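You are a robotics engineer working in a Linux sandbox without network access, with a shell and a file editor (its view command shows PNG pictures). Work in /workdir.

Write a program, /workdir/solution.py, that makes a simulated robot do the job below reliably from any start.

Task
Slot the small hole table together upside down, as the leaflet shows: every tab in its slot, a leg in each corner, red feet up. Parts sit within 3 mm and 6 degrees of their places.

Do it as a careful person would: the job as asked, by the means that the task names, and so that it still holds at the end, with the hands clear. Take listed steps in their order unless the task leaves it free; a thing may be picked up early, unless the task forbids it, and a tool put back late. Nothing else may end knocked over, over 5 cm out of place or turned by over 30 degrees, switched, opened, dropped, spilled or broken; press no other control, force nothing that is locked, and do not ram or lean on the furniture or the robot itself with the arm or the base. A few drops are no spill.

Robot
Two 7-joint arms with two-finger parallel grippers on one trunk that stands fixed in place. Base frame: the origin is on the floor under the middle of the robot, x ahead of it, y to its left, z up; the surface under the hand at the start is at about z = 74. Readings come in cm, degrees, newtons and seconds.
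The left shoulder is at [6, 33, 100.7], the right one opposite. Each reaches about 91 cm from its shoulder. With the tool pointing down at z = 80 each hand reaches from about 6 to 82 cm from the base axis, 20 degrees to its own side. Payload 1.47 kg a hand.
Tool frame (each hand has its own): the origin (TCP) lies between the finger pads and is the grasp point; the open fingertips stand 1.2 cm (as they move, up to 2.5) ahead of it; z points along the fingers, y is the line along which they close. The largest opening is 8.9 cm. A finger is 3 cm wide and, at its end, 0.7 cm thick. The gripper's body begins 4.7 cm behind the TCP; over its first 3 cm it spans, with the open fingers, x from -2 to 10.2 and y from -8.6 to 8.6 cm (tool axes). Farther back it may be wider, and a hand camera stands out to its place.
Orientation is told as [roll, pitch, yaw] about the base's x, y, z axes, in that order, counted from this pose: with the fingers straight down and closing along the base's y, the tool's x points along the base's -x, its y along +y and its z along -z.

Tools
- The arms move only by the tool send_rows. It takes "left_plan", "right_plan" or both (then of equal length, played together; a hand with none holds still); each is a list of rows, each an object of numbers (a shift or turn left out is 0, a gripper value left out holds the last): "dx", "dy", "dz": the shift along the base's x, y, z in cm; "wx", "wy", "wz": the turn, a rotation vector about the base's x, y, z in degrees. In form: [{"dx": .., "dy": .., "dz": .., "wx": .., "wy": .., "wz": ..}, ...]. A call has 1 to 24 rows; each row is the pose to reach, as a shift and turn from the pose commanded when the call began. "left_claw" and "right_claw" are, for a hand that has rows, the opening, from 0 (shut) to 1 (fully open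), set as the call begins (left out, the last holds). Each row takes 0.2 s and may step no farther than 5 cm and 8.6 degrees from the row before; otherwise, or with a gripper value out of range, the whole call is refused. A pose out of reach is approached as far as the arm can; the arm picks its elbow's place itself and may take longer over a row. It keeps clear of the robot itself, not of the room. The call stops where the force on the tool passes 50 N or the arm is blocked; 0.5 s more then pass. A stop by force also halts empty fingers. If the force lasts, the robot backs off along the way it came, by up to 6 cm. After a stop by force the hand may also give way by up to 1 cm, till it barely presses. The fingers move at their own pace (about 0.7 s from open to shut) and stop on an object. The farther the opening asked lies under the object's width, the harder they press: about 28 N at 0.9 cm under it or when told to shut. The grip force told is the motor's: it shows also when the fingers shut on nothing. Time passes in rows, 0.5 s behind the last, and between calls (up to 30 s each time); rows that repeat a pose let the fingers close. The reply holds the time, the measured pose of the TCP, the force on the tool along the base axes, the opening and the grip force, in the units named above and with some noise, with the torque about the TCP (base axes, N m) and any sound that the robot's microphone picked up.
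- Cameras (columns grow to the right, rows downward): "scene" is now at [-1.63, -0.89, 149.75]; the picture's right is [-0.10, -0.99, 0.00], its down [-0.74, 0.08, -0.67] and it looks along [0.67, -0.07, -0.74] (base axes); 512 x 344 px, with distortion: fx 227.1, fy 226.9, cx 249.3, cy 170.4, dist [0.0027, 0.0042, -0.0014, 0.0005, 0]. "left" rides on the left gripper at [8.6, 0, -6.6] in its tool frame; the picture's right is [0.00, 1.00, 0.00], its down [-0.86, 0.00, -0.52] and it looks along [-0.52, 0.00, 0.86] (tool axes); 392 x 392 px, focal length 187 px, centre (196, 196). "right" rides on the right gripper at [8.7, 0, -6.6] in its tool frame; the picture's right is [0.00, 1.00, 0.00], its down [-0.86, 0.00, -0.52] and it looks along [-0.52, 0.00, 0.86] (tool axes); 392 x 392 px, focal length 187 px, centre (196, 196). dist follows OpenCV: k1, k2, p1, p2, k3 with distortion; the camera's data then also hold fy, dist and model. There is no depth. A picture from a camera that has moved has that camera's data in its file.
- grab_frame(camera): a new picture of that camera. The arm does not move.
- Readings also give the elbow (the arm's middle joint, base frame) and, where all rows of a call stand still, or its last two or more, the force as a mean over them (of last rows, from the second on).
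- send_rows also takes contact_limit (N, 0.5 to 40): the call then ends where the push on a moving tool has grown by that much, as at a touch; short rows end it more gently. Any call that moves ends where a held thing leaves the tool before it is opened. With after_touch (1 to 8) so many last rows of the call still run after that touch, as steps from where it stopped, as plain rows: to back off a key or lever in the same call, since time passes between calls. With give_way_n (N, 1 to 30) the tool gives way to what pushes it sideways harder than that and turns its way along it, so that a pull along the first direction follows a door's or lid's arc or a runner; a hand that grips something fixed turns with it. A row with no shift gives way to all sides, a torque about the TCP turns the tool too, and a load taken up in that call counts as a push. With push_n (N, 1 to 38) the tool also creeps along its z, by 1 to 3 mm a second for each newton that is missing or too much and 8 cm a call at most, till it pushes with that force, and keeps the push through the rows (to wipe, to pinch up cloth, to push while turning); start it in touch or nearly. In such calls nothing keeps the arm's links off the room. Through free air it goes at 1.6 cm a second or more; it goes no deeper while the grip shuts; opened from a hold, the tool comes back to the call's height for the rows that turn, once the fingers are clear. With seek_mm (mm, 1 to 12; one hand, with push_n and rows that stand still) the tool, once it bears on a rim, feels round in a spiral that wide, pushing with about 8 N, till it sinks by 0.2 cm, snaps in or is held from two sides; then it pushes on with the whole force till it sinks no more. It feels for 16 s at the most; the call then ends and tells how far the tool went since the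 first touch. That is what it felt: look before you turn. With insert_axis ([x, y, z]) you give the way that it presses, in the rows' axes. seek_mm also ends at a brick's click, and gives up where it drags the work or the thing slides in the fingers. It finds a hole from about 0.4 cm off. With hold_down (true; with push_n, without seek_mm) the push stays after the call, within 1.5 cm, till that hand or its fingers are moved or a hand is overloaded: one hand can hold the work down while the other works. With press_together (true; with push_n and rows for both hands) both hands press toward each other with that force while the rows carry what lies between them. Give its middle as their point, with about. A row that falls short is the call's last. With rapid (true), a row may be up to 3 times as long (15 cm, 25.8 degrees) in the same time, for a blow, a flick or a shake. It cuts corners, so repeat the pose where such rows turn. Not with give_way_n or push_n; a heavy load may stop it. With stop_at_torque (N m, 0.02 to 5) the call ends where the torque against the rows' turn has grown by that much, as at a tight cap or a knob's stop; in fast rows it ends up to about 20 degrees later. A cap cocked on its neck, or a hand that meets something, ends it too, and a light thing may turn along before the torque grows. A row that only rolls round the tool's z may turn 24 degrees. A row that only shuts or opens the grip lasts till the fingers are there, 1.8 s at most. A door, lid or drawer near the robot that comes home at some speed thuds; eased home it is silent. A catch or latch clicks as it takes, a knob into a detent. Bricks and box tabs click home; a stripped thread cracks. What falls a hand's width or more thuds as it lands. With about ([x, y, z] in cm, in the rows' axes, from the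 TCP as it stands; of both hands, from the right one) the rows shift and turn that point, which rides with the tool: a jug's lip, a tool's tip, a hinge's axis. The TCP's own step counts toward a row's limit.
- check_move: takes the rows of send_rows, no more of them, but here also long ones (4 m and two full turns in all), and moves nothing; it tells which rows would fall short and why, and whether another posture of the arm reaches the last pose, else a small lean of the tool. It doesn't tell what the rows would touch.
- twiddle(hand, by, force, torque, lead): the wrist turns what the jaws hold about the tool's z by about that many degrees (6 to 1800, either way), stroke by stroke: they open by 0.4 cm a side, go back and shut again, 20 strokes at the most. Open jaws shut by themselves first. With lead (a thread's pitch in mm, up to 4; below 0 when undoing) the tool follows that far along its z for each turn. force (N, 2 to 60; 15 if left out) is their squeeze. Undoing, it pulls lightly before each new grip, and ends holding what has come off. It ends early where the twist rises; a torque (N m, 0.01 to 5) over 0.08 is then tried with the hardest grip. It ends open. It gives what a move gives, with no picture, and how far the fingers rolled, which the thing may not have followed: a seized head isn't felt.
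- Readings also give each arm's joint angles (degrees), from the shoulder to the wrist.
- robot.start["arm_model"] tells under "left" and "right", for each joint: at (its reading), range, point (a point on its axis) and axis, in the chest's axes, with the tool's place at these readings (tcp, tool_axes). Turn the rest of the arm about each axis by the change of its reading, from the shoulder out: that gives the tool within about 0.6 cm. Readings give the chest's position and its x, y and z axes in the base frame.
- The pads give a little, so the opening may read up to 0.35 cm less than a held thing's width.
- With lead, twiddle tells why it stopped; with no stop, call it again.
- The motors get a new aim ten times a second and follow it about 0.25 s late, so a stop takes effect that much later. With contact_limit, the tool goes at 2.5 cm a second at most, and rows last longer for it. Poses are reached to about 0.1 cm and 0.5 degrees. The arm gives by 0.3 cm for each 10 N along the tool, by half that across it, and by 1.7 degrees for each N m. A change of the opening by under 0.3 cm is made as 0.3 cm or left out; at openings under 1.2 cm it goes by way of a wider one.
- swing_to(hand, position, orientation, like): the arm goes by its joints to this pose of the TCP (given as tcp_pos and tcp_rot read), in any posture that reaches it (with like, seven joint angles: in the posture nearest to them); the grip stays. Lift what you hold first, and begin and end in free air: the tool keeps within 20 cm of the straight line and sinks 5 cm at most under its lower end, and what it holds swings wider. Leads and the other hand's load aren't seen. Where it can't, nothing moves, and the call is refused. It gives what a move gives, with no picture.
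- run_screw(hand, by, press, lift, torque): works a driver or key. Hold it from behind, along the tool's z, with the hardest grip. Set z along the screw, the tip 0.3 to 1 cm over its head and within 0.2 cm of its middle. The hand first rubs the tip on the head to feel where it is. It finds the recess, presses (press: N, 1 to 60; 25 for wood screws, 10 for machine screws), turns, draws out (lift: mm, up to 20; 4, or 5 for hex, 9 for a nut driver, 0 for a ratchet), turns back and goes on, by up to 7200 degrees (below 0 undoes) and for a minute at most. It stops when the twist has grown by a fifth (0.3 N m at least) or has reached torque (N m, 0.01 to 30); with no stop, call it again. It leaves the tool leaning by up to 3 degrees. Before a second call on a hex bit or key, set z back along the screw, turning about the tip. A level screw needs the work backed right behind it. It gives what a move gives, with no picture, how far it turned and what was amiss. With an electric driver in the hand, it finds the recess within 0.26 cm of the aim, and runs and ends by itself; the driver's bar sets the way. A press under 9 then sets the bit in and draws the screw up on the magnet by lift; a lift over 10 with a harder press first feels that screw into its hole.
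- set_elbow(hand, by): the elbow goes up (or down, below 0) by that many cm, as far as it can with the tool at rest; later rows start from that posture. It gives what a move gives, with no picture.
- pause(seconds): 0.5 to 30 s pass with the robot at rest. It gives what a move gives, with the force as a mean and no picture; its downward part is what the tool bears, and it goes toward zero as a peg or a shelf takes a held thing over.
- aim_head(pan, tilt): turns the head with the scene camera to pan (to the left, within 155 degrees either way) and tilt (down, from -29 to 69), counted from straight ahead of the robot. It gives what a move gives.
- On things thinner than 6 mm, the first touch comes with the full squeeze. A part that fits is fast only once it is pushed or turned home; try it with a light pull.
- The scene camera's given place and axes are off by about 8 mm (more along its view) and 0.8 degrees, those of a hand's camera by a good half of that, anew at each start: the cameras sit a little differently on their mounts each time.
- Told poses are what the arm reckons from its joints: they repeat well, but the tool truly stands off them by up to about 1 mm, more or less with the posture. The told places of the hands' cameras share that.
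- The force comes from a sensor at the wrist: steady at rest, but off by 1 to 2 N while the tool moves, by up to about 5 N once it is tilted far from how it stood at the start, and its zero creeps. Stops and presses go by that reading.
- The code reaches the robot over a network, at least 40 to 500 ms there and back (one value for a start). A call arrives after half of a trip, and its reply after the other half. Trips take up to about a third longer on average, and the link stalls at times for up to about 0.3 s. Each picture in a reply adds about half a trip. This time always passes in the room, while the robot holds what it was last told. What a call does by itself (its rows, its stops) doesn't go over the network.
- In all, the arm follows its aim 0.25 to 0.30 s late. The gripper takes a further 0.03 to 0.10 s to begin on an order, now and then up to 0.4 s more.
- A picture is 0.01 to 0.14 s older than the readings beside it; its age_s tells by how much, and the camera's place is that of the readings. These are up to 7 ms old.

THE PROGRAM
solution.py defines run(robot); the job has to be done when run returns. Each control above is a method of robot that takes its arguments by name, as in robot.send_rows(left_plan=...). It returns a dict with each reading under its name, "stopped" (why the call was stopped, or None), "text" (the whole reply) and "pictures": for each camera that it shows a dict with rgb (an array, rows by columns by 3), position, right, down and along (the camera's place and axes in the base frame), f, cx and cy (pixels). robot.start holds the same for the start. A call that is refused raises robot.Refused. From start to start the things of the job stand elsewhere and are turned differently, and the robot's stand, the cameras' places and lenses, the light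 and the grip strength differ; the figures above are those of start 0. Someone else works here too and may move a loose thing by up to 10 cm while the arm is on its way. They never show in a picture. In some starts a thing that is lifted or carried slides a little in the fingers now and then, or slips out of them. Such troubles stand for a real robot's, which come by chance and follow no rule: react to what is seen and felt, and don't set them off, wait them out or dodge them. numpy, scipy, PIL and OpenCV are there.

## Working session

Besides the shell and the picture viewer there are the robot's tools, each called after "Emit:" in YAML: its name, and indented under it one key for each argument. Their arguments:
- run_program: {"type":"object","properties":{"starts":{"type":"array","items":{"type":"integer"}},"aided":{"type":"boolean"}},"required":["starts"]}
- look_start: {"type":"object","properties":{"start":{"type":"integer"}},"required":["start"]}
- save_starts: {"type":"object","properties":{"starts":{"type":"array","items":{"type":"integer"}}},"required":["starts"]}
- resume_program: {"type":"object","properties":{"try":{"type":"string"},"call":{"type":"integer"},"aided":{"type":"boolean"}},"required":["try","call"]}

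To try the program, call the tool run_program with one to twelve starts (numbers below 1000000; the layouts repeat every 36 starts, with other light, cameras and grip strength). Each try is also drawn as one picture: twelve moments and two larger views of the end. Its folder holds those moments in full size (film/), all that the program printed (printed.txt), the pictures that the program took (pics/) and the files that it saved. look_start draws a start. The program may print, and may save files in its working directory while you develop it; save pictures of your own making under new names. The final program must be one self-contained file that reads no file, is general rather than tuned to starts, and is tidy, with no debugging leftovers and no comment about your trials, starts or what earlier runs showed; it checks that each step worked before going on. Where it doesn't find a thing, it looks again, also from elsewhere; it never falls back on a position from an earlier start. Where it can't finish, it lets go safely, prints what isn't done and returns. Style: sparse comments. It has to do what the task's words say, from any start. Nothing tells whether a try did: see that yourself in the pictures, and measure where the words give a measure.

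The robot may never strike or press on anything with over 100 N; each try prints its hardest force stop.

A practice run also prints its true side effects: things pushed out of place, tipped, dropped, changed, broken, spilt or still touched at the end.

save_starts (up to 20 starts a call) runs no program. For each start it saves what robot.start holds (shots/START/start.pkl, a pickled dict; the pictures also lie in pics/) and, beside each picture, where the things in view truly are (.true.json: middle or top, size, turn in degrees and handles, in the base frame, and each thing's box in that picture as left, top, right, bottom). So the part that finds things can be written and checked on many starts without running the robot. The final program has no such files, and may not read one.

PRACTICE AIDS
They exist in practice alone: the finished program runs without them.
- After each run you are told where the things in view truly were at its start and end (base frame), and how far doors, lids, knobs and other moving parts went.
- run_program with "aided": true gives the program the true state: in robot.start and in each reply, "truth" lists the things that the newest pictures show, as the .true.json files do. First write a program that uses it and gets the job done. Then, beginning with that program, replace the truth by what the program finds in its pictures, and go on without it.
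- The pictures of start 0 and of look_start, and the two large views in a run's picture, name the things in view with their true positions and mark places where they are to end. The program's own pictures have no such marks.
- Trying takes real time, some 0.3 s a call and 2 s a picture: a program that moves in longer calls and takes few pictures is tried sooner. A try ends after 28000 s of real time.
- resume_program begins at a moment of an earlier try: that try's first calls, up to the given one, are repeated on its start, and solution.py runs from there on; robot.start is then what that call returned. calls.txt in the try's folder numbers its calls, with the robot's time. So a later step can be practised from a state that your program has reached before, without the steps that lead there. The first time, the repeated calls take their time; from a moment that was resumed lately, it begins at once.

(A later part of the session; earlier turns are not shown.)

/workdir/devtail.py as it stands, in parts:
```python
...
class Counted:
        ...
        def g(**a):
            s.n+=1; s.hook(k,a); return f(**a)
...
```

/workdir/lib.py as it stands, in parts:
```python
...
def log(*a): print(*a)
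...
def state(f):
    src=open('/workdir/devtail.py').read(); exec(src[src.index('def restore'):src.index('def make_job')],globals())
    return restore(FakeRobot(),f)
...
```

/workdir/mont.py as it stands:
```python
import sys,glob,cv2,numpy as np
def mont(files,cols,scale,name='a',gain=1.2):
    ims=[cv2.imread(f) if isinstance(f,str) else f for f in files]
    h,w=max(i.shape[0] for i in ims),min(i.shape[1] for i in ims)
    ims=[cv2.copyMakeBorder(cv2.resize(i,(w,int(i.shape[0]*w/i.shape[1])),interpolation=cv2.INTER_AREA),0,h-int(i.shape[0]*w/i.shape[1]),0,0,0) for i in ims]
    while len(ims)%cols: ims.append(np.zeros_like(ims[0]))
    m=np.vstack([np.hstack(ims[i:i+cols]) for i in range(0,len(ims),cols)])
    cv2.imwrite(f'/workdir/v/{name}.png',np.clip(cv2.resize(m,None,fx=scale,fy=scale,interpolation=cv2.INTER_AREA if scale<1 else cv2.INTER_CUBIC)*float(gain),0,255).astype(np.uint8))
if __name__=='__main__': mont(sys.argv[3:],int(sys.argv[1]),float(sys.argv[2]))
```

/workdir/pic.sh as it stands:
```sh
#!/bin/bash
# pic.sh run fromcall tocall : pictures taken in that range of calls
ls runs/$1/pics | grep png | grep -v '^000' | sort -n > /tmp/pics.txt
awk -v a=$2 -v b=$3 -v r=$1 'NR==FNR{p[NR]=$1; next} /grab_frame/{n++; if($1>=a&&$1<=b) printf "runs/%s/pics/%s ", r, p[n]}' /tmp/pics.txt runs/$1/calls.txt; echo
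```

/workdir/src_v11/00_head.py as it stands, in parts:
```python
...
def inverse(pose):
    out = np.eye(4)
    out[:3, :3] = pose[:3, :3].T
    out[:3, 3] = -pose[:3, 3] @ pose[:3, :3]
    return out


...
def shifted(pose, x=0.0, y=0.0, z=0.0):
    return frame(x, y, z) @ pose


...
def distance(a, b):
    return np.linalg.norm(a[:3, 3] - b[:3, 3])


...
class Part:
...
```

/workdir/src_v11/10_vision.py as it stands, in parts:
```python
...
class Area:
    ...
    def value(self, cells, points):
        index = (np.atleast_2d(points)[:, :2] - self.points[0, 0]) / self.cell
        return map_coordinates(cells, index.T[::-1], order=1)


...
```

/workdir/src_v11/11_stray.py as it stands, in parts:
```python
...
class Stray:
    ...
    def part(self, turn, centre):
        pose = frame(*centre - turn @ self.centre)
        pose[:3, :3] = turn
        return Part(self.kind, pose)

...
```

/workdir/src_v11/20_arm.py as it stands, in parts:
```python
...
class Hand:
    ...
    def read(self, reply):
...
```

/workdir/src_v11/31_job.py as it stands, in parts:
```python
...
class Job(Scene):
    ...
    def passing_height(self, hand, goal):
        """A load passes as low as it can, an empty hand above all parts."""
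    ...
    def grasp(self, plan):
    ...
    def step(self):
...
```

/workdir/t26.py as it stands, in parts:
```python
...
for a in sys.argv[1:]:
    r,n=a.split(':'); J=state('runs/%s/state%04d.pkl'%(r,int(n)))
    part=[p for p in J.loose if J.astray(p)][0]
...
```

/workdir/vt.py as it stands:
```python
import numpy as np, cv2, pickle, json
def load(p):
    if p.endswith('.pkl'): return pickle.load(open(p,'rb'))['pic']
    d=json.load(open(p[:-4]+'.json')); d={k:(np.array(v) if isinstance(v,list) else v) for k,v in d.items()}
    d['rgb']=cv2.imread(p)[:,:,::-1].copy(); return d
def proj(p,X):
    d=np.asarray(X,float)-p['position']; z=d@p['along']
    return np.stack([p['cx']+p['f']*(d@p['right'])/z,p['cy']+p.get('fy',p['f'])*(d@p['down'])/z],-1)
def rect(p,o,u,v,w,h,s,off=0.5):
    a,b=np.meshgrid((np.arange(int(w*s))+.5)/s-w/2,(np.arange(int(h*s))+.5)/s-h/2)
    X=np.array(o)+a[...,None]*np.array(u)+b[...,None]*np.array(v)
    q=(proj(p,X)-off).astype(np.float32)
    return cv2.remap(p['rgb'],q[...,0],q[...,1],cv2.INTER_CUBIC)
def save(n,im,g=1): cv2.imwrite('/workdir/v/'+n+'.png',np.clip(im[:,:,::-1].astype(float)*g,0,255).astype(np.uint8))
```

View /workdir/v/a.png

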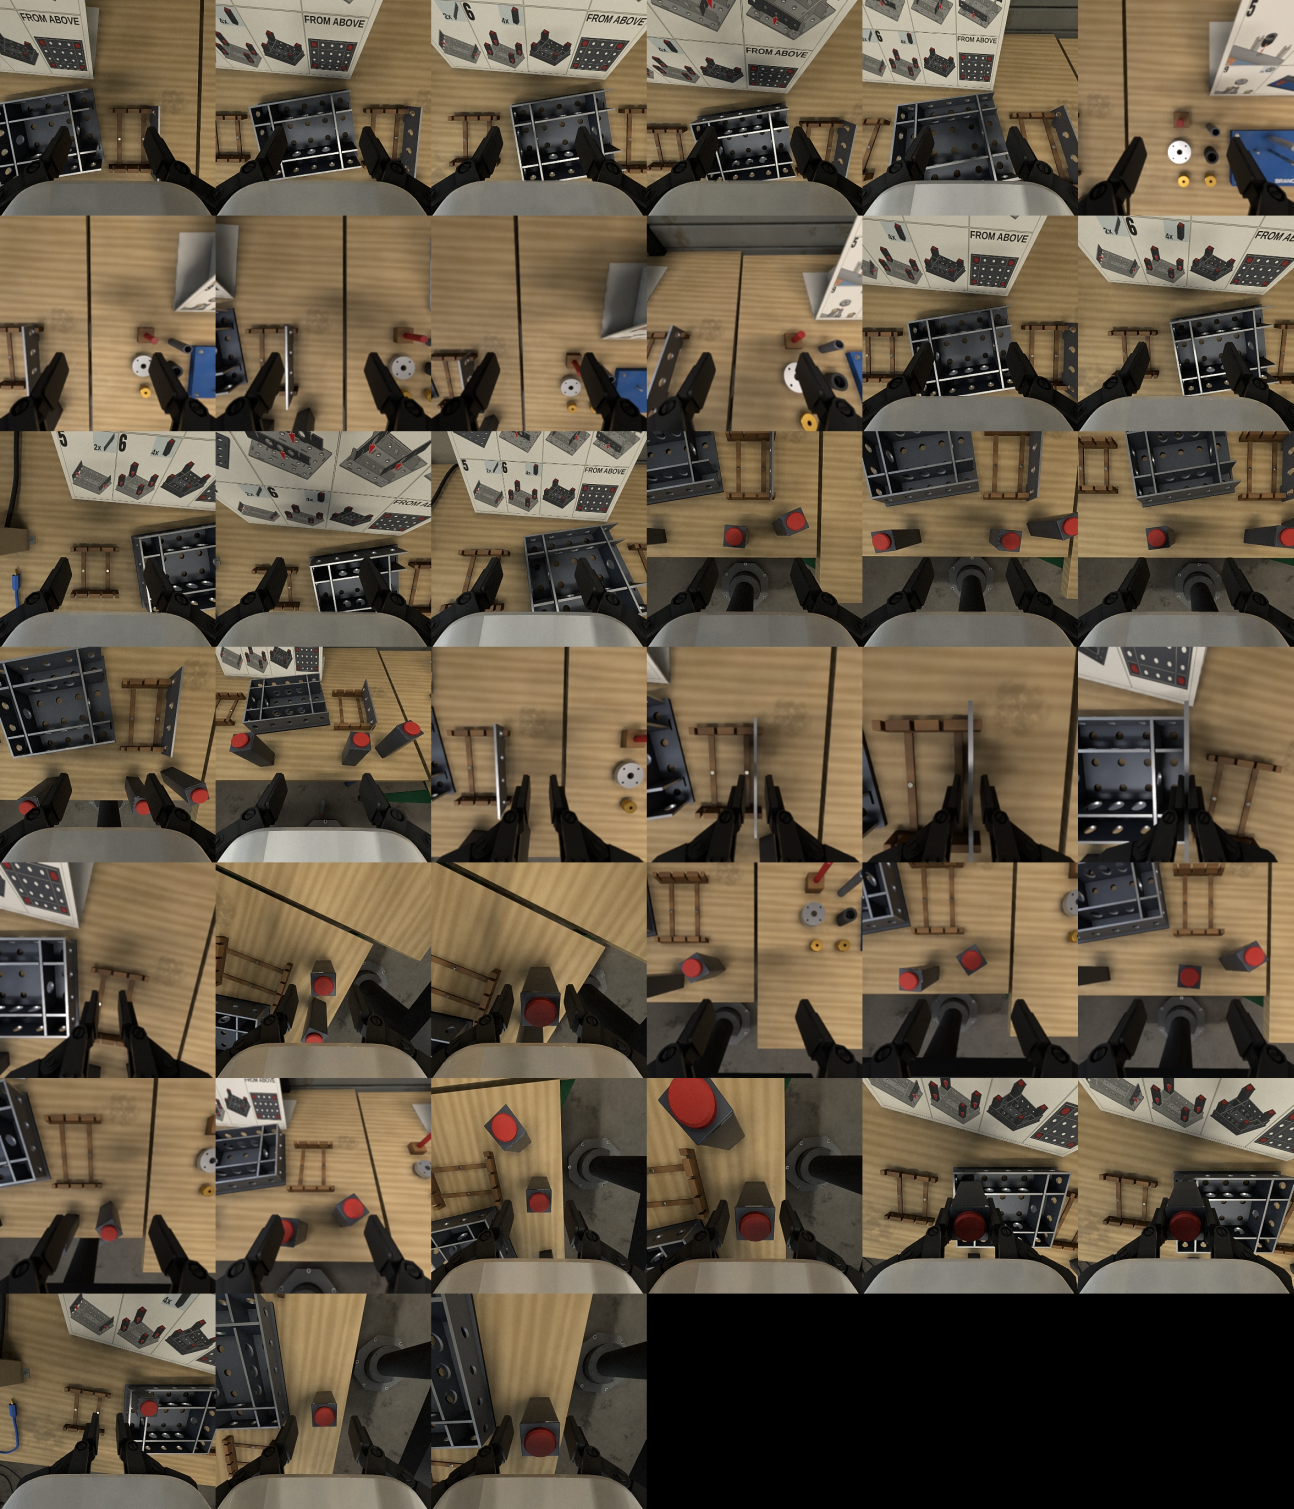

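```bash
cd /workdir && awk '$2>380 && $2<650' runs/053_start3004/calls.txt | awk '{printf "%s:%d:%s ", $1,$2,substr($4,1,1) ($4=="send_rows"?"":substr($4,2,2))}' | fold -w 220; echo; F=$(./pic.sh 053_start3004 255 365); echo $F | sed 's/runs.053_start3004.pics.//g'; python3 mont.py 6 0.55 $F
```

```text
237:381:s 238:383:pau 239:384:s 240:386:s 241:387:s 242:388:s 243:390:pau 244:390:gra 245:392:s 246:395:s 247:396:s 248:398:pau 249:398:gra 250:399:s 251:400:pau 252:401:gra 253:404:s 254:405:pau 255:406:gra 256:407:s 25
7:409:s 258:410:s 259:413:s 260:415:s 261:416:pau 262:416:gra 263:422:s 264:424:s 265:425:s 266:426:s 267:427:pau 268:428:gra 269:429:s 270:430:s 271:431:s 272:433:s 273:435:s 274:437:s 275:440:s 276:441:s 277:444:s 278:
447:s 279:448:s 280:449:s 281:451:s 282:454:pau 283:455:s 284:457:s 285:458:s 286:459:pau 287:460:gra 288:461:s 289:464:s 290:466:s 291:467:pau 292:467:gra 293:469:s 294:470:pau 295:470:gra 296:474:s 297:475:pau 298:475:
gra 299:477:s 300:478:s 301:480:s 302:481:s 303:483:s 304:488:s 305:491:s 306:491:gra 307:493:s 308:493:gra 309:495:s 310:495:gra 311:497:s 312:497:gra 313:499:s 314:499:gra 315:509:s 316:513:s 317:514:s 318:516:pau 319:
516:gra 320:517:s 321:519:pau 322:519:gra 323:522:s 324:523:pau 325:524:gra 326:525:s 327:527:s 328:528:s 329:532:s 330:534:s 331:535:pau 332:535:gra 333:541:s 334:542:s 335:543:s 336:545:s 337:546:pau 338:546:gra 339:54
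7:s 340:548:s 341:550:s 342:551:s 343:554:s 344:555:s 345:556:s 346:557:s 347:559:s 348:561:pau 349:562:s 350:564:s 351:565:s 352:567:s 353:568:pau 354:568:gra 355:570:s 356:572:s 357:575:s 358:577:s 359:578:pau 360:578:
gra 361:581:s 362:583:pau 363:583:gra 364:585:s 365:587:s 366:589:s 367:592:s 368:596:s 369:597:s 370:597:gra 371:599:s 372:599:gra 373:601:s 374:601:gra 375:603:s 376:603:gra 377:605:s 378:605:gra 379:613:s 380:614:gra 
381:615:s 382:615:gra 383:617:s 384:617:gra 385:619:s 386:619:gra 387:621:s 388:622:gra 389:630:s 390:630:gra 391:632:s 392:632:gra 393:634:s 394:634:gra 395:636:s 396:636:gra 397:638:s 398:639:gra 399:647:s 
292_left.png 300_left.png 306_left.png 326_left.png 332_left.png 335_left.png 338_left.png 347_right.png 349_right.png 351_right.png 353_right.png 355_right.png 360_left.png 364_left.png 367_left.png 374_left.png 381_left.png 397_left.png 404_right.png 407_right.png
```

View /workdir/v/a.png

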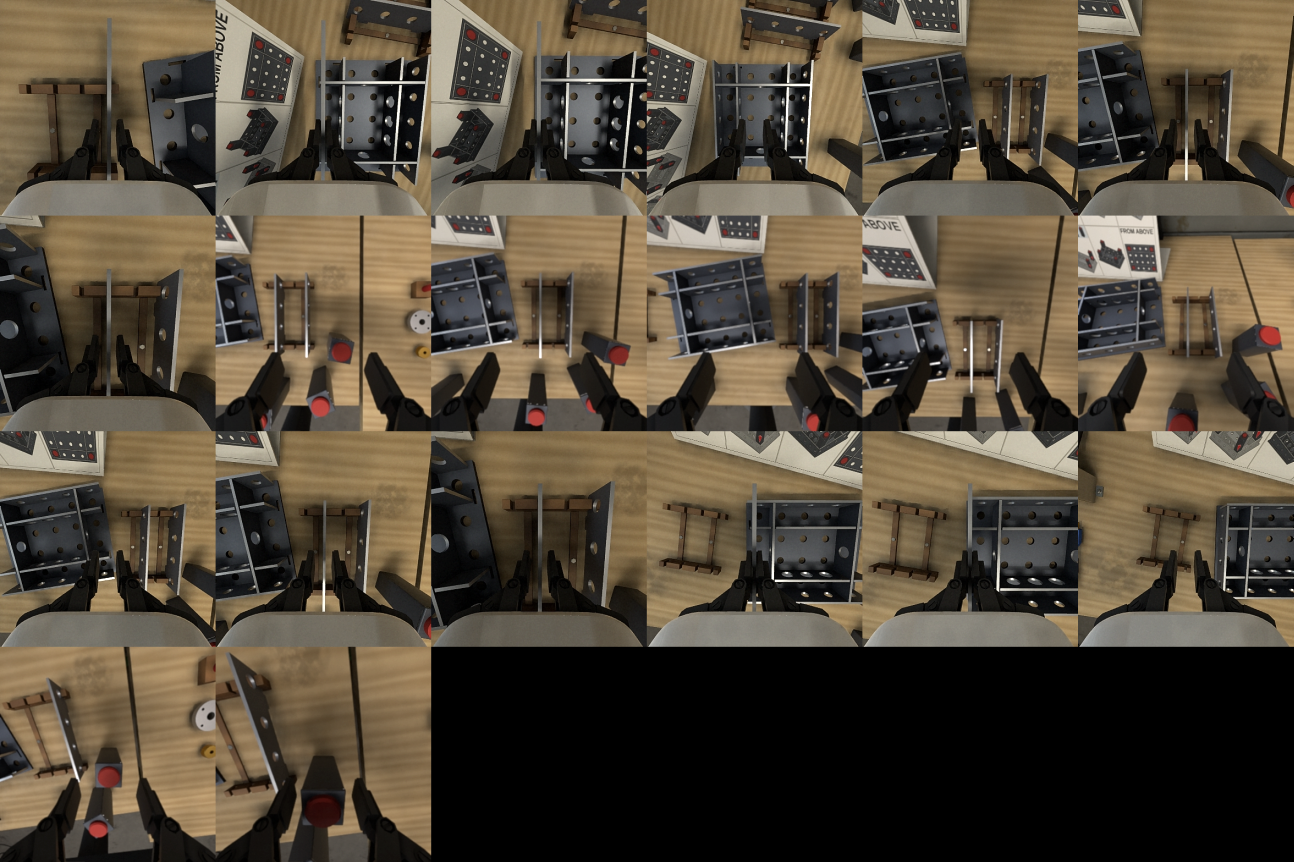

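```bash
cd /workdir && cat > t28.py <<'E'
import re,sys
from lib import *
import lib
lib.log=lambda *a:None
class Got(Exception): pass
rows=[]
for f in sorted(glob.glob('runs/04[567]_*/log.txt')+glob.glob('runs/052_*/log.txt')):
    L=open(f).read().split('\n')
    for i,l in enumerate(L):
        if l.startswith('park at') and (L[i-1].startswith('== call') or L[i-2].startswith(('== call'))):
            n=int([x for x in L[i-2:i] if x.startswith('== call')][-1].split()[2])
            J=state(f.replace('log.txt','state%04d.pkl'%n))
            def park(plan): raise Got(plan)
            J.park=park
            t0=time.time()
            try: J.step()
            except Got as g:
                p=g.args[0]; h=p.hand
                if p.part.kind!='leg' or not p.part.upright or h.held: continue
                filled=cv2.morphologyEx((J.room > 0).astype(np.float32), cv2.MORPH_CLOSE, np.ones((11, 11)))
                ff=np.cumsum(filled,1)*J.area.cell
                J.loose.remove(p.part); h.pose=shifted(p.start@p.grasp.hold,z=2); h.held=Part('leg',inverse(p.grasp.hold)); h.width=4
                z=J.passing_height(h,shifted(p.end,z=4)@p.grasp.hold)-(p.start@p.grasp.hold)[2,3]
                r=(distance(p.start,p.end),max(z,4),J.area.value(ff,p.start[:2,3])[0],J.area.value(ff,p.end[:2,3])[0],p.end[0,3],p.merit); rows.append(r)
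                if len(sys.argv)>1: print(f[5:18],n,'from',p.start[:2,3].round(),'to',p.end[:2,3].round(),np.round(r),round(time.time()-t0,1),flush=True)
            except Exception as e: pass
R=np.array(rows); print(len(R),'mean len,height,front0,front1,x,merit',R.mean(0)); print('high>12',(R[:,1]>12).sum(),'mid',((R[:,1]>6)&(R[:,1]<=12)).sum(),'end front<9',(R[:,3]<9).sum(),'x>78',(R[:,4]>78).sum(), 'high&near edge',((R[:,1]>12)&(R[:,2:4].min(1)<12)).sum())
E
python3 t28.py v
```

```text
045_start2016 84 from [ 59. -10.] to [ 55. -27.] [18. 15. 14. 12. 55.  0.] 1.4
045_start2016 102 from [55. -3.] to [59. 35.] [39. 10. 11. 16. 59.  0.] 1.4
045_start2016 120 from [ 52. -15.] to [ 57. -19.] [ 7.  5. 17. 14. 57.  0.] 1.4
045_start2019 158 from [ 60. -29.] to [ 70. -32.] [10.  5. 25. 34. 70.  0.] 1.5
045_start2020 84 from [54. -3.] to [ 72. -26.] [29. 15.  9. 30. 72.  0.] 1.3
045_start2020 102 from [54.  6.] to [60. 46.] [40. 16.  8. 20. 60.  0.] 1.4
045_start2020 120 from [56. 16.] to [ 72. -26.] [44. 10. 15. 30. 72.  0.] 1.4
045_start2020 402 from [ 55. -12.] to [ 72. -26.] [21.  5.  9. 30. 72.  0.] 0.3
045_start2021 160 from [ 64. -29.] to [ 78. -36.] [15.  5. 36. 48. 78.  0.] 1.0
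045_start2021 365 from [ 54. -30.] to [ 44. -36.] [12.  5. 26. 14. 44.  0.] 0.2
045_start2021 381 from [ 49. -14.] to [ 44. -20.] [ 7.  5. 19.  8. 44.  0.] 0.2
045_start2025 85 from [57. 23.] to [59. 52.] [29. 10. 20. 16. 59.  0.] 1.8
045_start2025 100 from [57. -1.] to [55. -6.] [ 5.  5. 10.  8. 55.  0.] 1.7
045_start2025 466 from [ 65. -21.] to [ 55. -16.] [11.  5. 24.  8. 55.  0.] 0.2
045_start2026 85 from [52.  1.] to [54. 40.] [39. 16. 12. 18. 54.  0.] 1.6
045_start2026 103 from [53. 10.] to [54. 40.] [30. 10. 15. 18. 54.  0.] 1.6
045_start2026 842 from [ 64. -31.] to [ 60. -38.] [ 8.  5. 26. 22. 60.  0.] 0.6
045_start2027 158 from [ 52. -30.] to [44. -9.] [23. 10. 32. 12. 44.  0.] 1.0
045_start2027 260 from [44. -9.] to [50. 41.] [50. 10. 12. 25. 50.  0.] 0.2
046_start2019 155 from [ 60. -29.] to [ 70. -32.] [10.  5. 25. 35. 70.  0.] 1.6
046_start2026 84 from [52.  1.] to [ 52. -34.] [35. 16. 14. 14. 52.  0.] 1.6
046_start2026 102 from [53. 10.] to [54. 40.] [30. 10. 16. 18. 54.  0.] 1.6
046_start2026 386 from [ 64. -31.] to [ 56. -40.] [12.  5. 26. 18. 56.  0.] 0.6
046_start2028 318 from [ 59. -30.] to [ 45. -29.] [14.  5. 23.  9. 45.  0.] 0.3
046_start2030 317 from [ 62. -29.] to [ 76. -31.] [15.  5. 29. 44. 76.  0.] 0.2
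046_start2032 312 from [ 60. -20.] to [51.  1.] [23. 15. 23.  9. 51.  0.] 0.3
046_start2033 189 from [ 64. -25.] to [ 78. -29.] [14.  5. 27. 40. 78.  0.] 1.2
046_start2034 329 from [ 52. -31.] to [ 77. -20.] [27. 10. 25. 46. 77. -0.] 0.3
046_start2035 85 from [54. 19.] to [59. 50.] [31. 16.  7. 15. 59.  0.] 1.6
046_start2035 323 from [ 72. -21.] to [ 61. -28.] [13.  5. 30. 20. 61.  0.] 0.6
046_start2035 403 from [55. 30.] to [59. 38.] [ 9.  5.  9. 13. 59.  0.] 0.3
046_start2036 280 from [47. 13.] to [62. 46.] [37. 10. 10. 30. 62.  0.] 0.3
047_start2033 190 from [ 64. -25.] to [ 52. -27.] [13.  4. 28. 15. 52.  0.] 1.2
047_start2038 84 from [55.  8.] to [60. 36.] [28. 10.  9. 18. 60.  0.] 1.1
047_start2038 101 from [55. -2.] to [ 64. -38.] [37. 16. 12. 22. 64.  0.] 1.1
047_start2038 386 from [54. 18.] to [58. 24.] [ 7.  5.  8. 12. 58.  0.] 0.3
047_start2039 288 from [44. 27.] to [48. 43.] [16.  5.  8. 18. 48.  0.] 1.0
047_start2039 489 from [ 59. -23.] to [ 80. -13.] [23. 10. 25. 43. 80. -1.] 0.6
047_start2042 324 from [ 60. -32.] to [ 71. -36.] [12.  5. 20. 32. 71.  0.] 0.5
047_start2043 312 from [ 56. -24.] to [ 45. -34.] [15.  5. 30. 16. 45.  0.] 0.3
047_start2044 319 from [ 68. -27.] to [ 50. -27.] [18.  5. 33. 14. 50.  0.] 0.3
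047_start2045 317 from [43. 15.] to [50. 46.] [31.  5.  6. 19. 50.  0.] 0.2
047_start2046 369 from [39. 12.] to [44. 27.] [16.  5.  7. 23. 44.  0.] 0.3
047_start2047 296 from [53.  7.] to [60. 42.] [35. 16.  6. 20. 60.  0.] 0.6
047_start2047 391 from [ 71. -30.] to [ 54. -34.] [17.  5. 31. 14. 54.  0.] 0.5
047_start2047 573 from [ 93. -24.] to [ 72. -30.] [22.  5. 54. 33. 72. -3.] 0.3
052_start2049 83 from [53.  3.] to [58. 27.] [25. 10.  6. 17. 58.  0.] 1.3
052_start2049 366 from [ 66. -41.] to [ 54. -39.] [12.  5. 25. 14. 54.  0.] 0.3
052_start2050 83 from [49. -3.] to [68. 42.] [49. 10. 13. 33. 68.  0.] 1.1
052_start2050 365 from [ 49. -16.] to [76. -4.] [29. 10.  7. 40. 76. -1.] 0.3
052_start2052 83 from [ 59. -10.] to [ 55. -27.] [18. 16. 14.  8. 55.  0.] 1.4
052_start2052 101 from [55. -3.] to [59. 35.] [39. 10. 19. 16. 59.  0.] 1.4
052_start2052 119 from [ 52. -15.] to [ 59. -35.] [21. 16. 16. 15. 59.  0.] 1.3
052_start2052 191 from [ 57. -11.] to [ 57. -19.] [ 8.  5. 12. 20. 57.  0.] 1.1
052_start2052 479 from [ 57. -19.] to [79. -9.] [24. 10. 20. 34. 79. -1.] 0.3
052_start2055 160 from [ 60. -29.] to [ 70. -32.] [10.  5. 25. 34. 70.  0.] 1.4
052_start2056 84 from [54.  6.] to [ 64. -30.] [38. 16.  7. 20. 64.  0.] 1.3
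052_start2056 110 from [54. -3.] to [ 74. -26.] [30. 15.  8. 30. 74.  0.] 1.3
052_start2056 127 from [56. 16.] to [60. 46.] [31. 10. 10. 20. 60.  0.] 1.4
052_start2056 238 from [ 74. -26.] to [ 56. -22.] [18.  5. 31. 10. 56.  0.] 0.6
052_start2056 269 from [ 64. -30.] to [82.  2.] [37. 11. 21. 35. 82. -3.] 0.7
052_start2056 300 from [ 56. -22.] to [82. 14.] [44. 10. 10. 35. 82. -1.] 0.6
052_start2056 531 from [ 56. -18.] to [82. 14.] [41. 10.  9. 35. 82. -1.] 0.4
052_start2057 158 from [ 64. -29.] to [ 44. -27.] [20. 15. 36. 15. 44.  0.] 0.9
052_start2057 364 from [ 49. -14.] to [ 44. -19.] [ 7.  5. 20.  8. 44.  0.] 0.6
052_start2057 421 from [ 54. -30.] to [ 78. -31.] [24.  5. 27. 51. 78. -1.] 0.6
66 mean len,height,front0,front1,x,merit [23.06  8.77 18.41 22.49 60.93 -0.19]
high>12 14 mid 20 end front<9 5 x>78 7 high&near edge 10
```

```bash
cd /workdir && ls && cmp solution.py final_053.py && echo same && wc -l src/*.py && grep -n "def " src/30_scene.py
```

```text
__pycache__
b2.sh
brief.sh
build.sh
c1.txt
c2.txt
dev2.py
devlib.py
devtail.py
drop.py
drop1.txt
drop2.txt
drops1.pkl
drops2.pkl
drops3.pkl
e1.py
e2.py
e3.py
e4.py
e5.py
e6.py
exp1.py
final.py
final_053.py
lg.sh
lib.py
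mont.py
p1.py
pic.sh
pics
q1.py
q10.py
q11.py
q12.py
q2.py
q3.py
q4.py
q5.py
q6.py
q7.py
q8.py
q9.py
rs.sh
runs
shots
solution.py
src
src_v10
src_v11
src_v3
src_v4
src_v5
src_v6
src_v7
src_v8
src_v9
start0
t1.py
t10.py
t11.py
t12.py
t13.py
t14.py
t15.py
t16.py
t17.py
t18.py
t19.py
t2.py
t20.py
t21.py
t22.py
t23.py
t24.py
t25.py
t26.py
t27.py
t28.py
t29.py
t3.py
t30.py
t4.py
t5.py
t6.py
t7.py
t8.py
t9.py
tab.py
up.py
v
vt.py
x_drag.py
x_shove.py
same
   271 src/00_head.py
   387 src/10_vision.py
   154 src/11_stray.py
   187 src/20_arm.py
   133 src/25_grasps.py
   318 src/30_scene.py
   761 src/31_job.py
  2211 total
15:    def __init__(self, hands):
29:    def assembly(self):
32:    def parts(self):
35:    def obstacles(self, *but):
43:    def rack_boxes(self):
54:    def loose_legs(self, but=None):
57:    def open_seats(self, kind):
60:    def due(self):
64:    def astray(self, part):
68:    def map_table(self, views):
80:    def on_table(self, points):
84:    def room_for(self, part, hand_pose, grasp, slack=0):
90:        def meets(boxes, gap, slack=0):
103:    def risk(self, hand, pose):
110:    def jams_at(self, part):
114:    def ways_to_hold(self, part, grasps=None, slack=0):
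128:    def best_plan(self, ways, target, check_room=True):
144:    def pairing(self, ways, seats, plate_pose, check_room=True):
151:    def corridor(self, goal):
156:    def drawing_effort(self, goal):
166:    def place_away_from(self, part):
177:    def working_place(self):
183:        def merit(pose):
198:    def free_spots(self, part, roll, keep_clear):
220:    def prospect(self, part, pose):
233:    def parking_plan(self, ways, roll=0, keep_clear=(), look_ahead=True):
251:    def clearing_plan(self, part, keep_clear):
256:    def shove_plan(self, part, chance):
263:        def margins(motion):
267:        def gain(motion):
294:    def handover_plan(self, way):
```

```bash
cd /workdir && cat src/30_scene.py
```

```text
# ---------------------------------------------------------------- what stands where

TABLE_TOP = box(frame(z=TABLE), (20, 130), (-120, 120), (-5, 0))
WRIST_ROOM = box(frame(), (-12, 12), (-12, 12), (19, 31))

Shove = collections.namedtuple('Shove', 'merit part hand poses motion path blocking')
Failure = collections.namedtuple('Failure', 'hand pose reach')


class Scene:
    """What is known of the kit and the table, and the plans that follow from it."""

    def __init__(self, hands):
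        self.hands = hands
        self.plate = None
        self.fitted = []
        self.loose = []
        self.missing = []
        self.crooked = []
        self.walls = []
        self.slots = []
        self.failed = []
        self.jams = []
        self.furniture = [TABLE_TOP]
        self.area = self.room = None

    def assembly(self):
        return [self.plate] + [seat.on(self.plate.pose) for seat in self.fitted]

    def parts(self):
        return (self.assembly() if self.plate else []) + self.loose

    def obstacles(self, *but):
        parts = self.parts()
        for other in but:
            same = [part for part in parts if part.kind == other.kind and distance(part.pose, other.pose) < 0.8]
            if same:
                parts.remove(min(same, key=lambda part: distance(part.pose, other.pose)))
        return [part.box for part in parts]

    def rack_boxes(self):
        """A rack is two combs, joined by a low rail just inside either end slot."""
        boxes = []
        for slot in self.slots:
            bar, foot = 6 if 'long' in slot.kind else 7.75, shifted(slot.pose, z=-RACK_TOP)
            boxes += [box(foot, (x - 0.6, x + 0.6), (-1.7, 1.7), (0, 2.3)) for x in (-bar, bar)]
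            beside = [apply(inverse(foot), other.centre)[1] / 2 for other in self.slots
                      if 0 < distance(other.pose, slot.pose) < 5]
            boxes += [box(foot, (-bar, bar), (y - 0.6, y + 0.6), (0, 0.4)) for y in beside if len(beside) == 1]
        return boxes

    def loose_legs(self, but=None):
        return [part for part in self.loose if part.kind == 'leg' and part.upright and part is not but]

    def open_seats(self, kind):
        return [seat for seat in SEATS if seat.kind == kind and seat not in self.fitted]

    def due(self):
        """The kind of part that the leaflet's present step takes."""
        return next((kind for kind in STEPS if self.open_seats(kind)), None)

    def astray(self, part):
        over_plate = box(self.plate.pose, *((-half, half) for half in PLATE_HALF), (0, 15))
        return not part.upright or clearance([part.box], [over_plate]) < 0

    def map_table(self, views):
        """Maps the bare table, and takes what stands behind the plate for a wall."""
        self.area = Area.around(self.plate.pose, 50, 0.5)
        racks = self.rack_boxes() + [grown(slot.box, 0.3) for slot in self.slots]
        self.room = self.area.bare_table(views, self.obstacles() + racks)
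        x, y = self.plate.pose[:2, 3]
        for side in np.arange(y - 20, y + 21, 4):
            ahead = np.c_[np.arange(x + 14, x + 46), np.full(32, side)]
            for foot in ahead[~self.on_table(ahead)][:1]:
                self.walls.append(box(frame(*foot, TABLE, tilt=15), (1, 6), (-2, 2), (0, 25)))
        self.furniture = [TABLE_TOP] + self.rack_boxes() + self.walls

    def on_table(self, points):
        filled = cv2.morphologyEx((self.room > 0).astype(np.float32), cv2.MORPH_CLOSE, np.ones((11, 11)))
        return self.area.value(filled, points) > 0.5

    def room_for(self, part, hand_pose, grasp, slack=0):
        """The standing parts in the way of the hand as it grips at that pose, or None if something else is."""
        half, tip = grasp.opening / 2, -fingertip(grasp.opening)
        shape = [*gripper_boxes(grasp.opening), box(frame(), (-1.5, 1.5), (-half, half), (tip, tip + 7))]
        gripper = carried(hand_pose, shape)

        def meets(boxes, gap, slack=0):
            return clearance(gripper, boxes) < gap - slack or (
                by_edges(grasp) and clearance(carried(hand_pose @ frame(z=-0.5), shape), boxes) < -0.05 - slack)

        others = [other for other in self.loose if distance(other.pose, part.pose) > 0.01]
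        movable = [other for other in others if other.upright and (other.kind == 'leg' or not part.upright)]
        fallen = [other for other in others if not other.upright]
        if (clearance(gripper, [TABLE_TOP]) < 0.2 or meets([other.box for other in fallen], -0.5)
                or meets(self.obstacles(part, *movable, *fallen) + self.furniture[1:], 0.2, slack)):
            return None
        return [other for other in movable
                if distance(other.pose, hand_pose) < 35 and meets([other.box], 0.6 if other.kind == 'leg' else 0.2)]

    def risk(self, hand, pose):
        """What speaks against a pose: failures at about that pose, and parts where a low wrist may come to lie."""
        gaps = [max(distance(pose, other) / reach, np.linalg.norm(turn_between(pose, other)) / (10 + 3 * reach))
                for who, other, reach in self.failed if who is hand]
        crowded = pose[2, 2] < 0.45 and clearance(carried(pose, [WRIST_ROOM]), self.obstacles()) < 0
        return 1.5 * crowded + sum(1.6 - gap for gap in gaps if gap < 1)

    def jams_at(self, part):
        """The directions in which a part could not be moved from about where it lies."""
        return [direction for centre, direction in self.jams if np.linalg.norm(centre - part.centre) < 6]

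    def ways_to_hold(self, part, grasps=None, slack=0):
        """Plans, as yet without an end, for taking a part; the best come first. slack narrows the margins."""
        ways = []
        grasps = fitting_grasps(part.kind) if grasps is None else grasps
        for pose, grasp in itertools.product(alike(part.kind, part.pose), grasps):
            at = pose @ grasp.pose
            eases = {hand: hand.ease(at) for hand in self.hands}
            blocking = self.room_for(part, at, grasp, slack) if max(eases.values()) > -np.inf else None
            for hand, ease in eases.items():
                if blocking is not None and ease > -np.inf:
                    merit = ease - grasp.cost - 3 * (len(blocking) + self.risk(hand, at))
                    ways.append(Plan(merit, part, hand, pose, grasp, None, blocking))
        return sorted(ways, key=lambda way: -way.merit)

    def best_plan(self, ways, target, check_room=True):
        """The best of the ways that also bring the part to target, or None."""
        plans = [way._replace(merit=way.merit + way.hand.ease(end @ way.grasp.hold), end=end)
                 for way in ways for end in alike(way.part.kind, target)]
        best = None
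        for plan in sorted(plans, key=lambda plan: -plan.merit):
            if plan.merit <= (best.merit if best else -np.inf):
                break
            at = plan.end @ plan.grasp.hold
            blocking = self.room_for(plan.part, at, plan.grasp) if check_room else []
            if blocking is not None:
                merit = plan.merit - 3 * (len(blocking) + self.risk(plan.hand, at))
                if best is None or merit > best.merit:
                    best = plan._replace(merit=merit, blocking=plan.blocking + blocking)
        return best

    def pairing(self, ways, seats, plate_pose, check_room=True):
        """Shares out parts, given by their ways to hold, among seats: a merit, and seats with plans."""
        plans = [[self.best_plan(options, plate_pose @ seat.pose, check_room) for seat in seats] for options in ways]
        merits = np.array([[max(plan.merit, NO_PLAN + 1) if plan else NO_PLAN for plan in row] for row in plans])
        pairs = list(zip(*linear_sum_assignment(merits, maximize=True)))
        return sum(merits[pair] for pair in pairs), [(seats[j], plans[i][j]) for i, j in pairs]

    def corridor(self, goal):
        """The plate's boxes on its way to a goal."""
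        shift = (goal - self.plate.pose)[:2, 3]
        return [Part('plate', shifted(self.plate.pose, *share * shift)).box for share in np.linspace(0.2, 1, 5)]

    def drawing_effort(self, goal):
        """What it takes to draw the plate to a goal; infinite where it can't go."""
        corridor, legs = self.corridor(goal), self.loose_legs()
        fixed = self.rack_boxes() + [part.box for part in self.loose if part not in legs]
        inner = [(i * (PLATE_HALF[0] - 2), j * (PLATE_HALF[1] - 2), 0) for i in (-1, 0, 1) for j in (-1, 0, 1)]
        if (min(self.area.value(self.room, apply(step, inner)).min() for step in corridor) < 1
                or clearance(corridor, fixed) < min(0.6, clearance([self.plate.box], fixed) - 0.05)):
            return np.inf
        return 0.15 * distance(goal, self.plate.pose) + sum(clearance(corridor, [leg.box]) < 2 for leg in legs)

    def place_away_from(self, part):
        """Where to draw the plate so that it leaves room at a part beside it, or None."""
        best, best_merit = None, -np.inf
        for far, turn in itertools.product((1.6, 3, 5), range(0, 360, 30)):
            goal = shifted(self.plate.pose, *far * frame(yaw=turn)[:2, 0])
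            gap = clearance([Part('plate', goal).box], [part.box])
            merit = min(gap, 3) - self.drawing_effort(goal) if gap > 1.45 else -np.inf
            if merit > best_merit:
                best, best_merit = goal, merit
        return best

    def working_place(self):
        """Where the plate should lie for the arms to reach all its open seats."""
        ways = {kind: [self.ways_to_hold(part) for part in self.loose if part.kind == kind] for kind in STRIPS}
        leg_holds = [[pose @ grasp.hold for pose in alike('leg', seat.pose) for grasp in fitting_grasps('leg')[::2]]
                     for seat in self.open_seats('leg')]

        def merit(pose):
            if not any(ways.values()):
                return sum(max([NO_PLAN] + [hand.ease(pose @ hold) for hand in self.hands for hold in holds])
                           for holds in leg_holds)
            return sum(self.pairing(options, self.open_seats(kind), pose, False)[0]
                       for kind, options in ways.items() if options)

        best, best_merit = self.plate.pose, merit(self.plate.pose) + 3
        for x, y in itertools.product(range(-24, 7, 2), np.arange(-12, 12.1, 1.5)):
            goal = shifted(self.plate.pose, x, y)
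            effort = self.drawing_effort(goal) if best_merit < 0 else np.inf
            if -effort > best_merit and merit(goal) - effort > best_merit:
                best, best_merit = goal, merit(goal) - effort
        return best

    def free_spots(self, part, roll, keep_clear):
        """Poses, with their merits, in which a part so rolled rests on the bare table."""
        shape = Part(part.kind, frame(roll=roll)).box
        reach = np.abs(shape[:3, :3]) @ shape[3, :3]
        resting = frame(*(0, 0, TABLE + reach[2]) - shape[:3, 3], roll=roll)
        corners = [(i * max(reach[0] - 2, 0), j * max(reach[1] - 2, 0), 0) for i in (-1, 0, 1) for j in (-1, 1)]
        others = self.obstacles(part) + self.furniture[1:] + list(keep_clear)
        points = self.area.points[::4, ::4][self.room[::4, ::4] > 4]
        from_front = cv2.erode(np.cumsum(self.room > 1, 1) * self.area.cell, np.ones((25, 1)))
        spots = []
        for point, yaw in itertools.product(points, range(0, 360 if roll else 90 if part.kind == 'leg' else 180, 45)):
            place = frame(*point, 0, yaw)
            bare = self.area.value(self.room, apply(place, corners)).min()
            gap = clearance([Part(part.kind, place @ resting).box], others) if bare > 4 else 0
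            if gap > 1.5:
                # What topples here should neither fall off the table nor come to lie out of reach.
                exposed = max(0, 13 - self.area.value(from_front, point)[0], np.linalg.norm(point) - 80) / 7
                merit = min(gap, 7) + min(bare, 8) / 2 - 3 * ((bare < 5) + (gap < 2.5) + exposed)
                merit -= np.linalg.norm(point - part.centre[:2]) / 12
                spots.append((merit, place @ resting))
        return sorted(spots, key=lambda spot: -spot[0])

    def prospect(self, part, pose):
        """How well a part could be dealt with from another pose."""
        resting, part.pose = part.pose, pose
        if part.upright:
            plans = [self.pairing([self.ways_to_hold(part)], self.open_seats(part.kind), self.plate.pose)[1][0][1]]
        elif part.kind == 'leg':
            plans = self.ways_to_hold(part, [grasp for grasp in rescue_grasps('leg') if grasp.pose[2, 2] > 0.6])
        else:
            flat = Part(part.kind, pose @ frame(roll=90 - angles(pose)[2] % 180))
            plans = self.ways_to_hold(flat, edge_grasps(part.kind))
        part.pose = resting
        return plans[0].merit if plans and plans[0] else -np.inf

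    def parking_plan(self, ways, roll=0, keep_clear=(), look_ahead=True):
        """A plan to set a part on the bare table, standing or rolled onto its side, or None."""
        ways = [way for way in ways if not way.blocking
                and any((end @ way.grasp.hold)[2, 2] > 0.2 for end in alike(way.part.kind, frame(roll=roll)))][:40]
        best, best_merit = None, -np.inf
        for merit, pose in self.free_spots(ways[0].part, roll, keep_clear)[:1500] if ways else ():
            if merit + ways[0].merit <= best_merit:
                break
            plan = self.best_plan(ways, pose)
            if plan is None or plan.blocking:
                continue
            merit += plan.merit
            if look_ahead and merit > best_merit:
                merit += self.prospect(plan.part, pose)
            if merit > best_merit:
                best, best_merit = plan, merit
        return best

    def clearing_plan(self, part, keep_clear):
        """A plan to park a standing part that is in the way, or None."""
        grasps = fitting_grasps(part.kind) + (pinches() if part.kind in STRIPS else [])
        return self.parking_plan(self.ways_to_hold(part, grasps), 0, keep_clear, look_ahead=part.kind in STRIPS)

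    def shove_plan(self, part, chance):
        """The best push that brings a part into the open, or None."""
        legs, fingers = self.loose_legs(part), gripper_boxes(0)
        others = self.obstacles(part, *legs) + self.furniture[1:]
        long_half = part.box[:3, :3] @ (part.box[3, :3] * (part.box[3, :3] > 5))
        grasps = cheapest(edge_grasps(part.kind), 24) + cheapest(rescue_grasps(part.kind), 24)

        def margins(motion):
            bare = self.area.value(self.room, apply(motion, part.centre + np.outer((0, -0.8, 0.8), long_half)))
            return np.minimum([clearance([part.on(motion).box], others), *bare], (0.6, 4, 1, 1))

        def gain(motion):
            resting, part.pose = part.pose, motion @ part.pose
            merit = max([NO_PLAN - 4] + [way.merit for way in self.ways_to_hold(part, grasps)])
            merit += min(clearance([part.box], others), 3)
            part.pose = resting
            return merit + margins(motion)[1] + 2 * chance.random()

        least, shoves = margins(frame()) - (0.3, 0.6, 0.6, 0.6), []
        for contact, motions in pushes(part):
            motions = list(itertools.takewhile(lambda motion: (margins(motion) > least).all(), motions))
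            jams = sum(direction @ contact[:2, 0] > 0.5 for direction in self.jams_at(part))
            gains = {count: gain(motions[count]) - count / 16 - 6 * jams
                     for count in (3, 6, 12, 20, 30) if count < len(motions)}
            for pose, cost in pushing_poses(part, contact) if gains else ():
                poses = [pose] + [motion @ shifted(pose, *0.5 * contact[:2, 0]) for motion in motions]
                for count in gains:
                    path = np.vstack([carried(pose, fingers) for pose in poses[:count + 2:2]])
                    if clearance(path, others) < 0.1:
                        break
                    path = np.vstack([path, [part.on(motion).box for motion in motions[1:count + 1]]])
                    blocking = [leg for leg in legs if clearance(path, [leg.box]) < 0.6]
                    for hand in self.hands:
                        merit = gains[count] + min(hand.ease(pose), hand.ease(poses[count + 1])) - cost
                        merit -= 2 * len(blocking) + 3 * self.risk(hand, pose)
                        shoves.append(Shove(merit, part, hand, poses[:count + 2], motions[count], path, blocking))
        return max((shove for shove in shoves if shove.merit > -np.inf), key=lambda shove: shove.merit, default=None)

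    def handover_plan(self, way):
        """A plan by which the other hand takes a strip, held by its edges in that way, by its faces; or None."""
        kind, giver = way.part.kind, way.hand
        taker = next(hand for hand in self.hands if hand is not giver)
        fingers = gripper_boxes(way.grasp.opening)
        takings = []
        for turn, x, tilt in itertools.product((0, 180), np.arange(-7, 7.1, 0.5), (0, 15, 30)):
            hold = frame(x, 0, -0.6, tilt=tilt)
            grasp = Grasp(hold, hold, STRIP_THICK, 2.2, abs(x) / 2 + abs(tilt - 15) / 30)
            if clearance(carried(frame(yaw=turn) @ hold, gripper_boxes(2.2)), carried(way.grasp.hold, fingers)) > 1.3:
                takings.append((turn, grasp))
        takings = sorted(takings, key=lambda taking: taking[1].cost)[:12]
        obstacles, best = self.obstacles(way.part) + self.furniture, None
        for x, y, z, yaw, roll in itertools.product((44, 52), (0, -8, 8), (12, 20), range(0, 360, 15), (-45, 45)):
            pose = frame(x, y, TABLE + z, yaw, roll=roll)
            giving = pose @ way.grasp.hold
            ease = giver.ease(giving) - z / 20 - abs(y) / 20
            for turn, grasp in takings if ease > -np.inf else ():
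                taking = pose @ frame(yaw=turn) @ grasp.hold
                apart = giver.outward * (giving - taking)[1, 2]
                merit = ease + taker.ease(taking) - grasp.cost + 2 * apart
                if apart > 0.6 and merit > (best.merit if best else -np.inf) and clearance(
                        np.vstack([carried(giving, fingers), carried(taking, fingers)]), obstacles) > 2:
                    best = Plan(merit, Part(kind, pose), taker, pose @ frame(yaw=turn), grasp, None, [])
        return best
```

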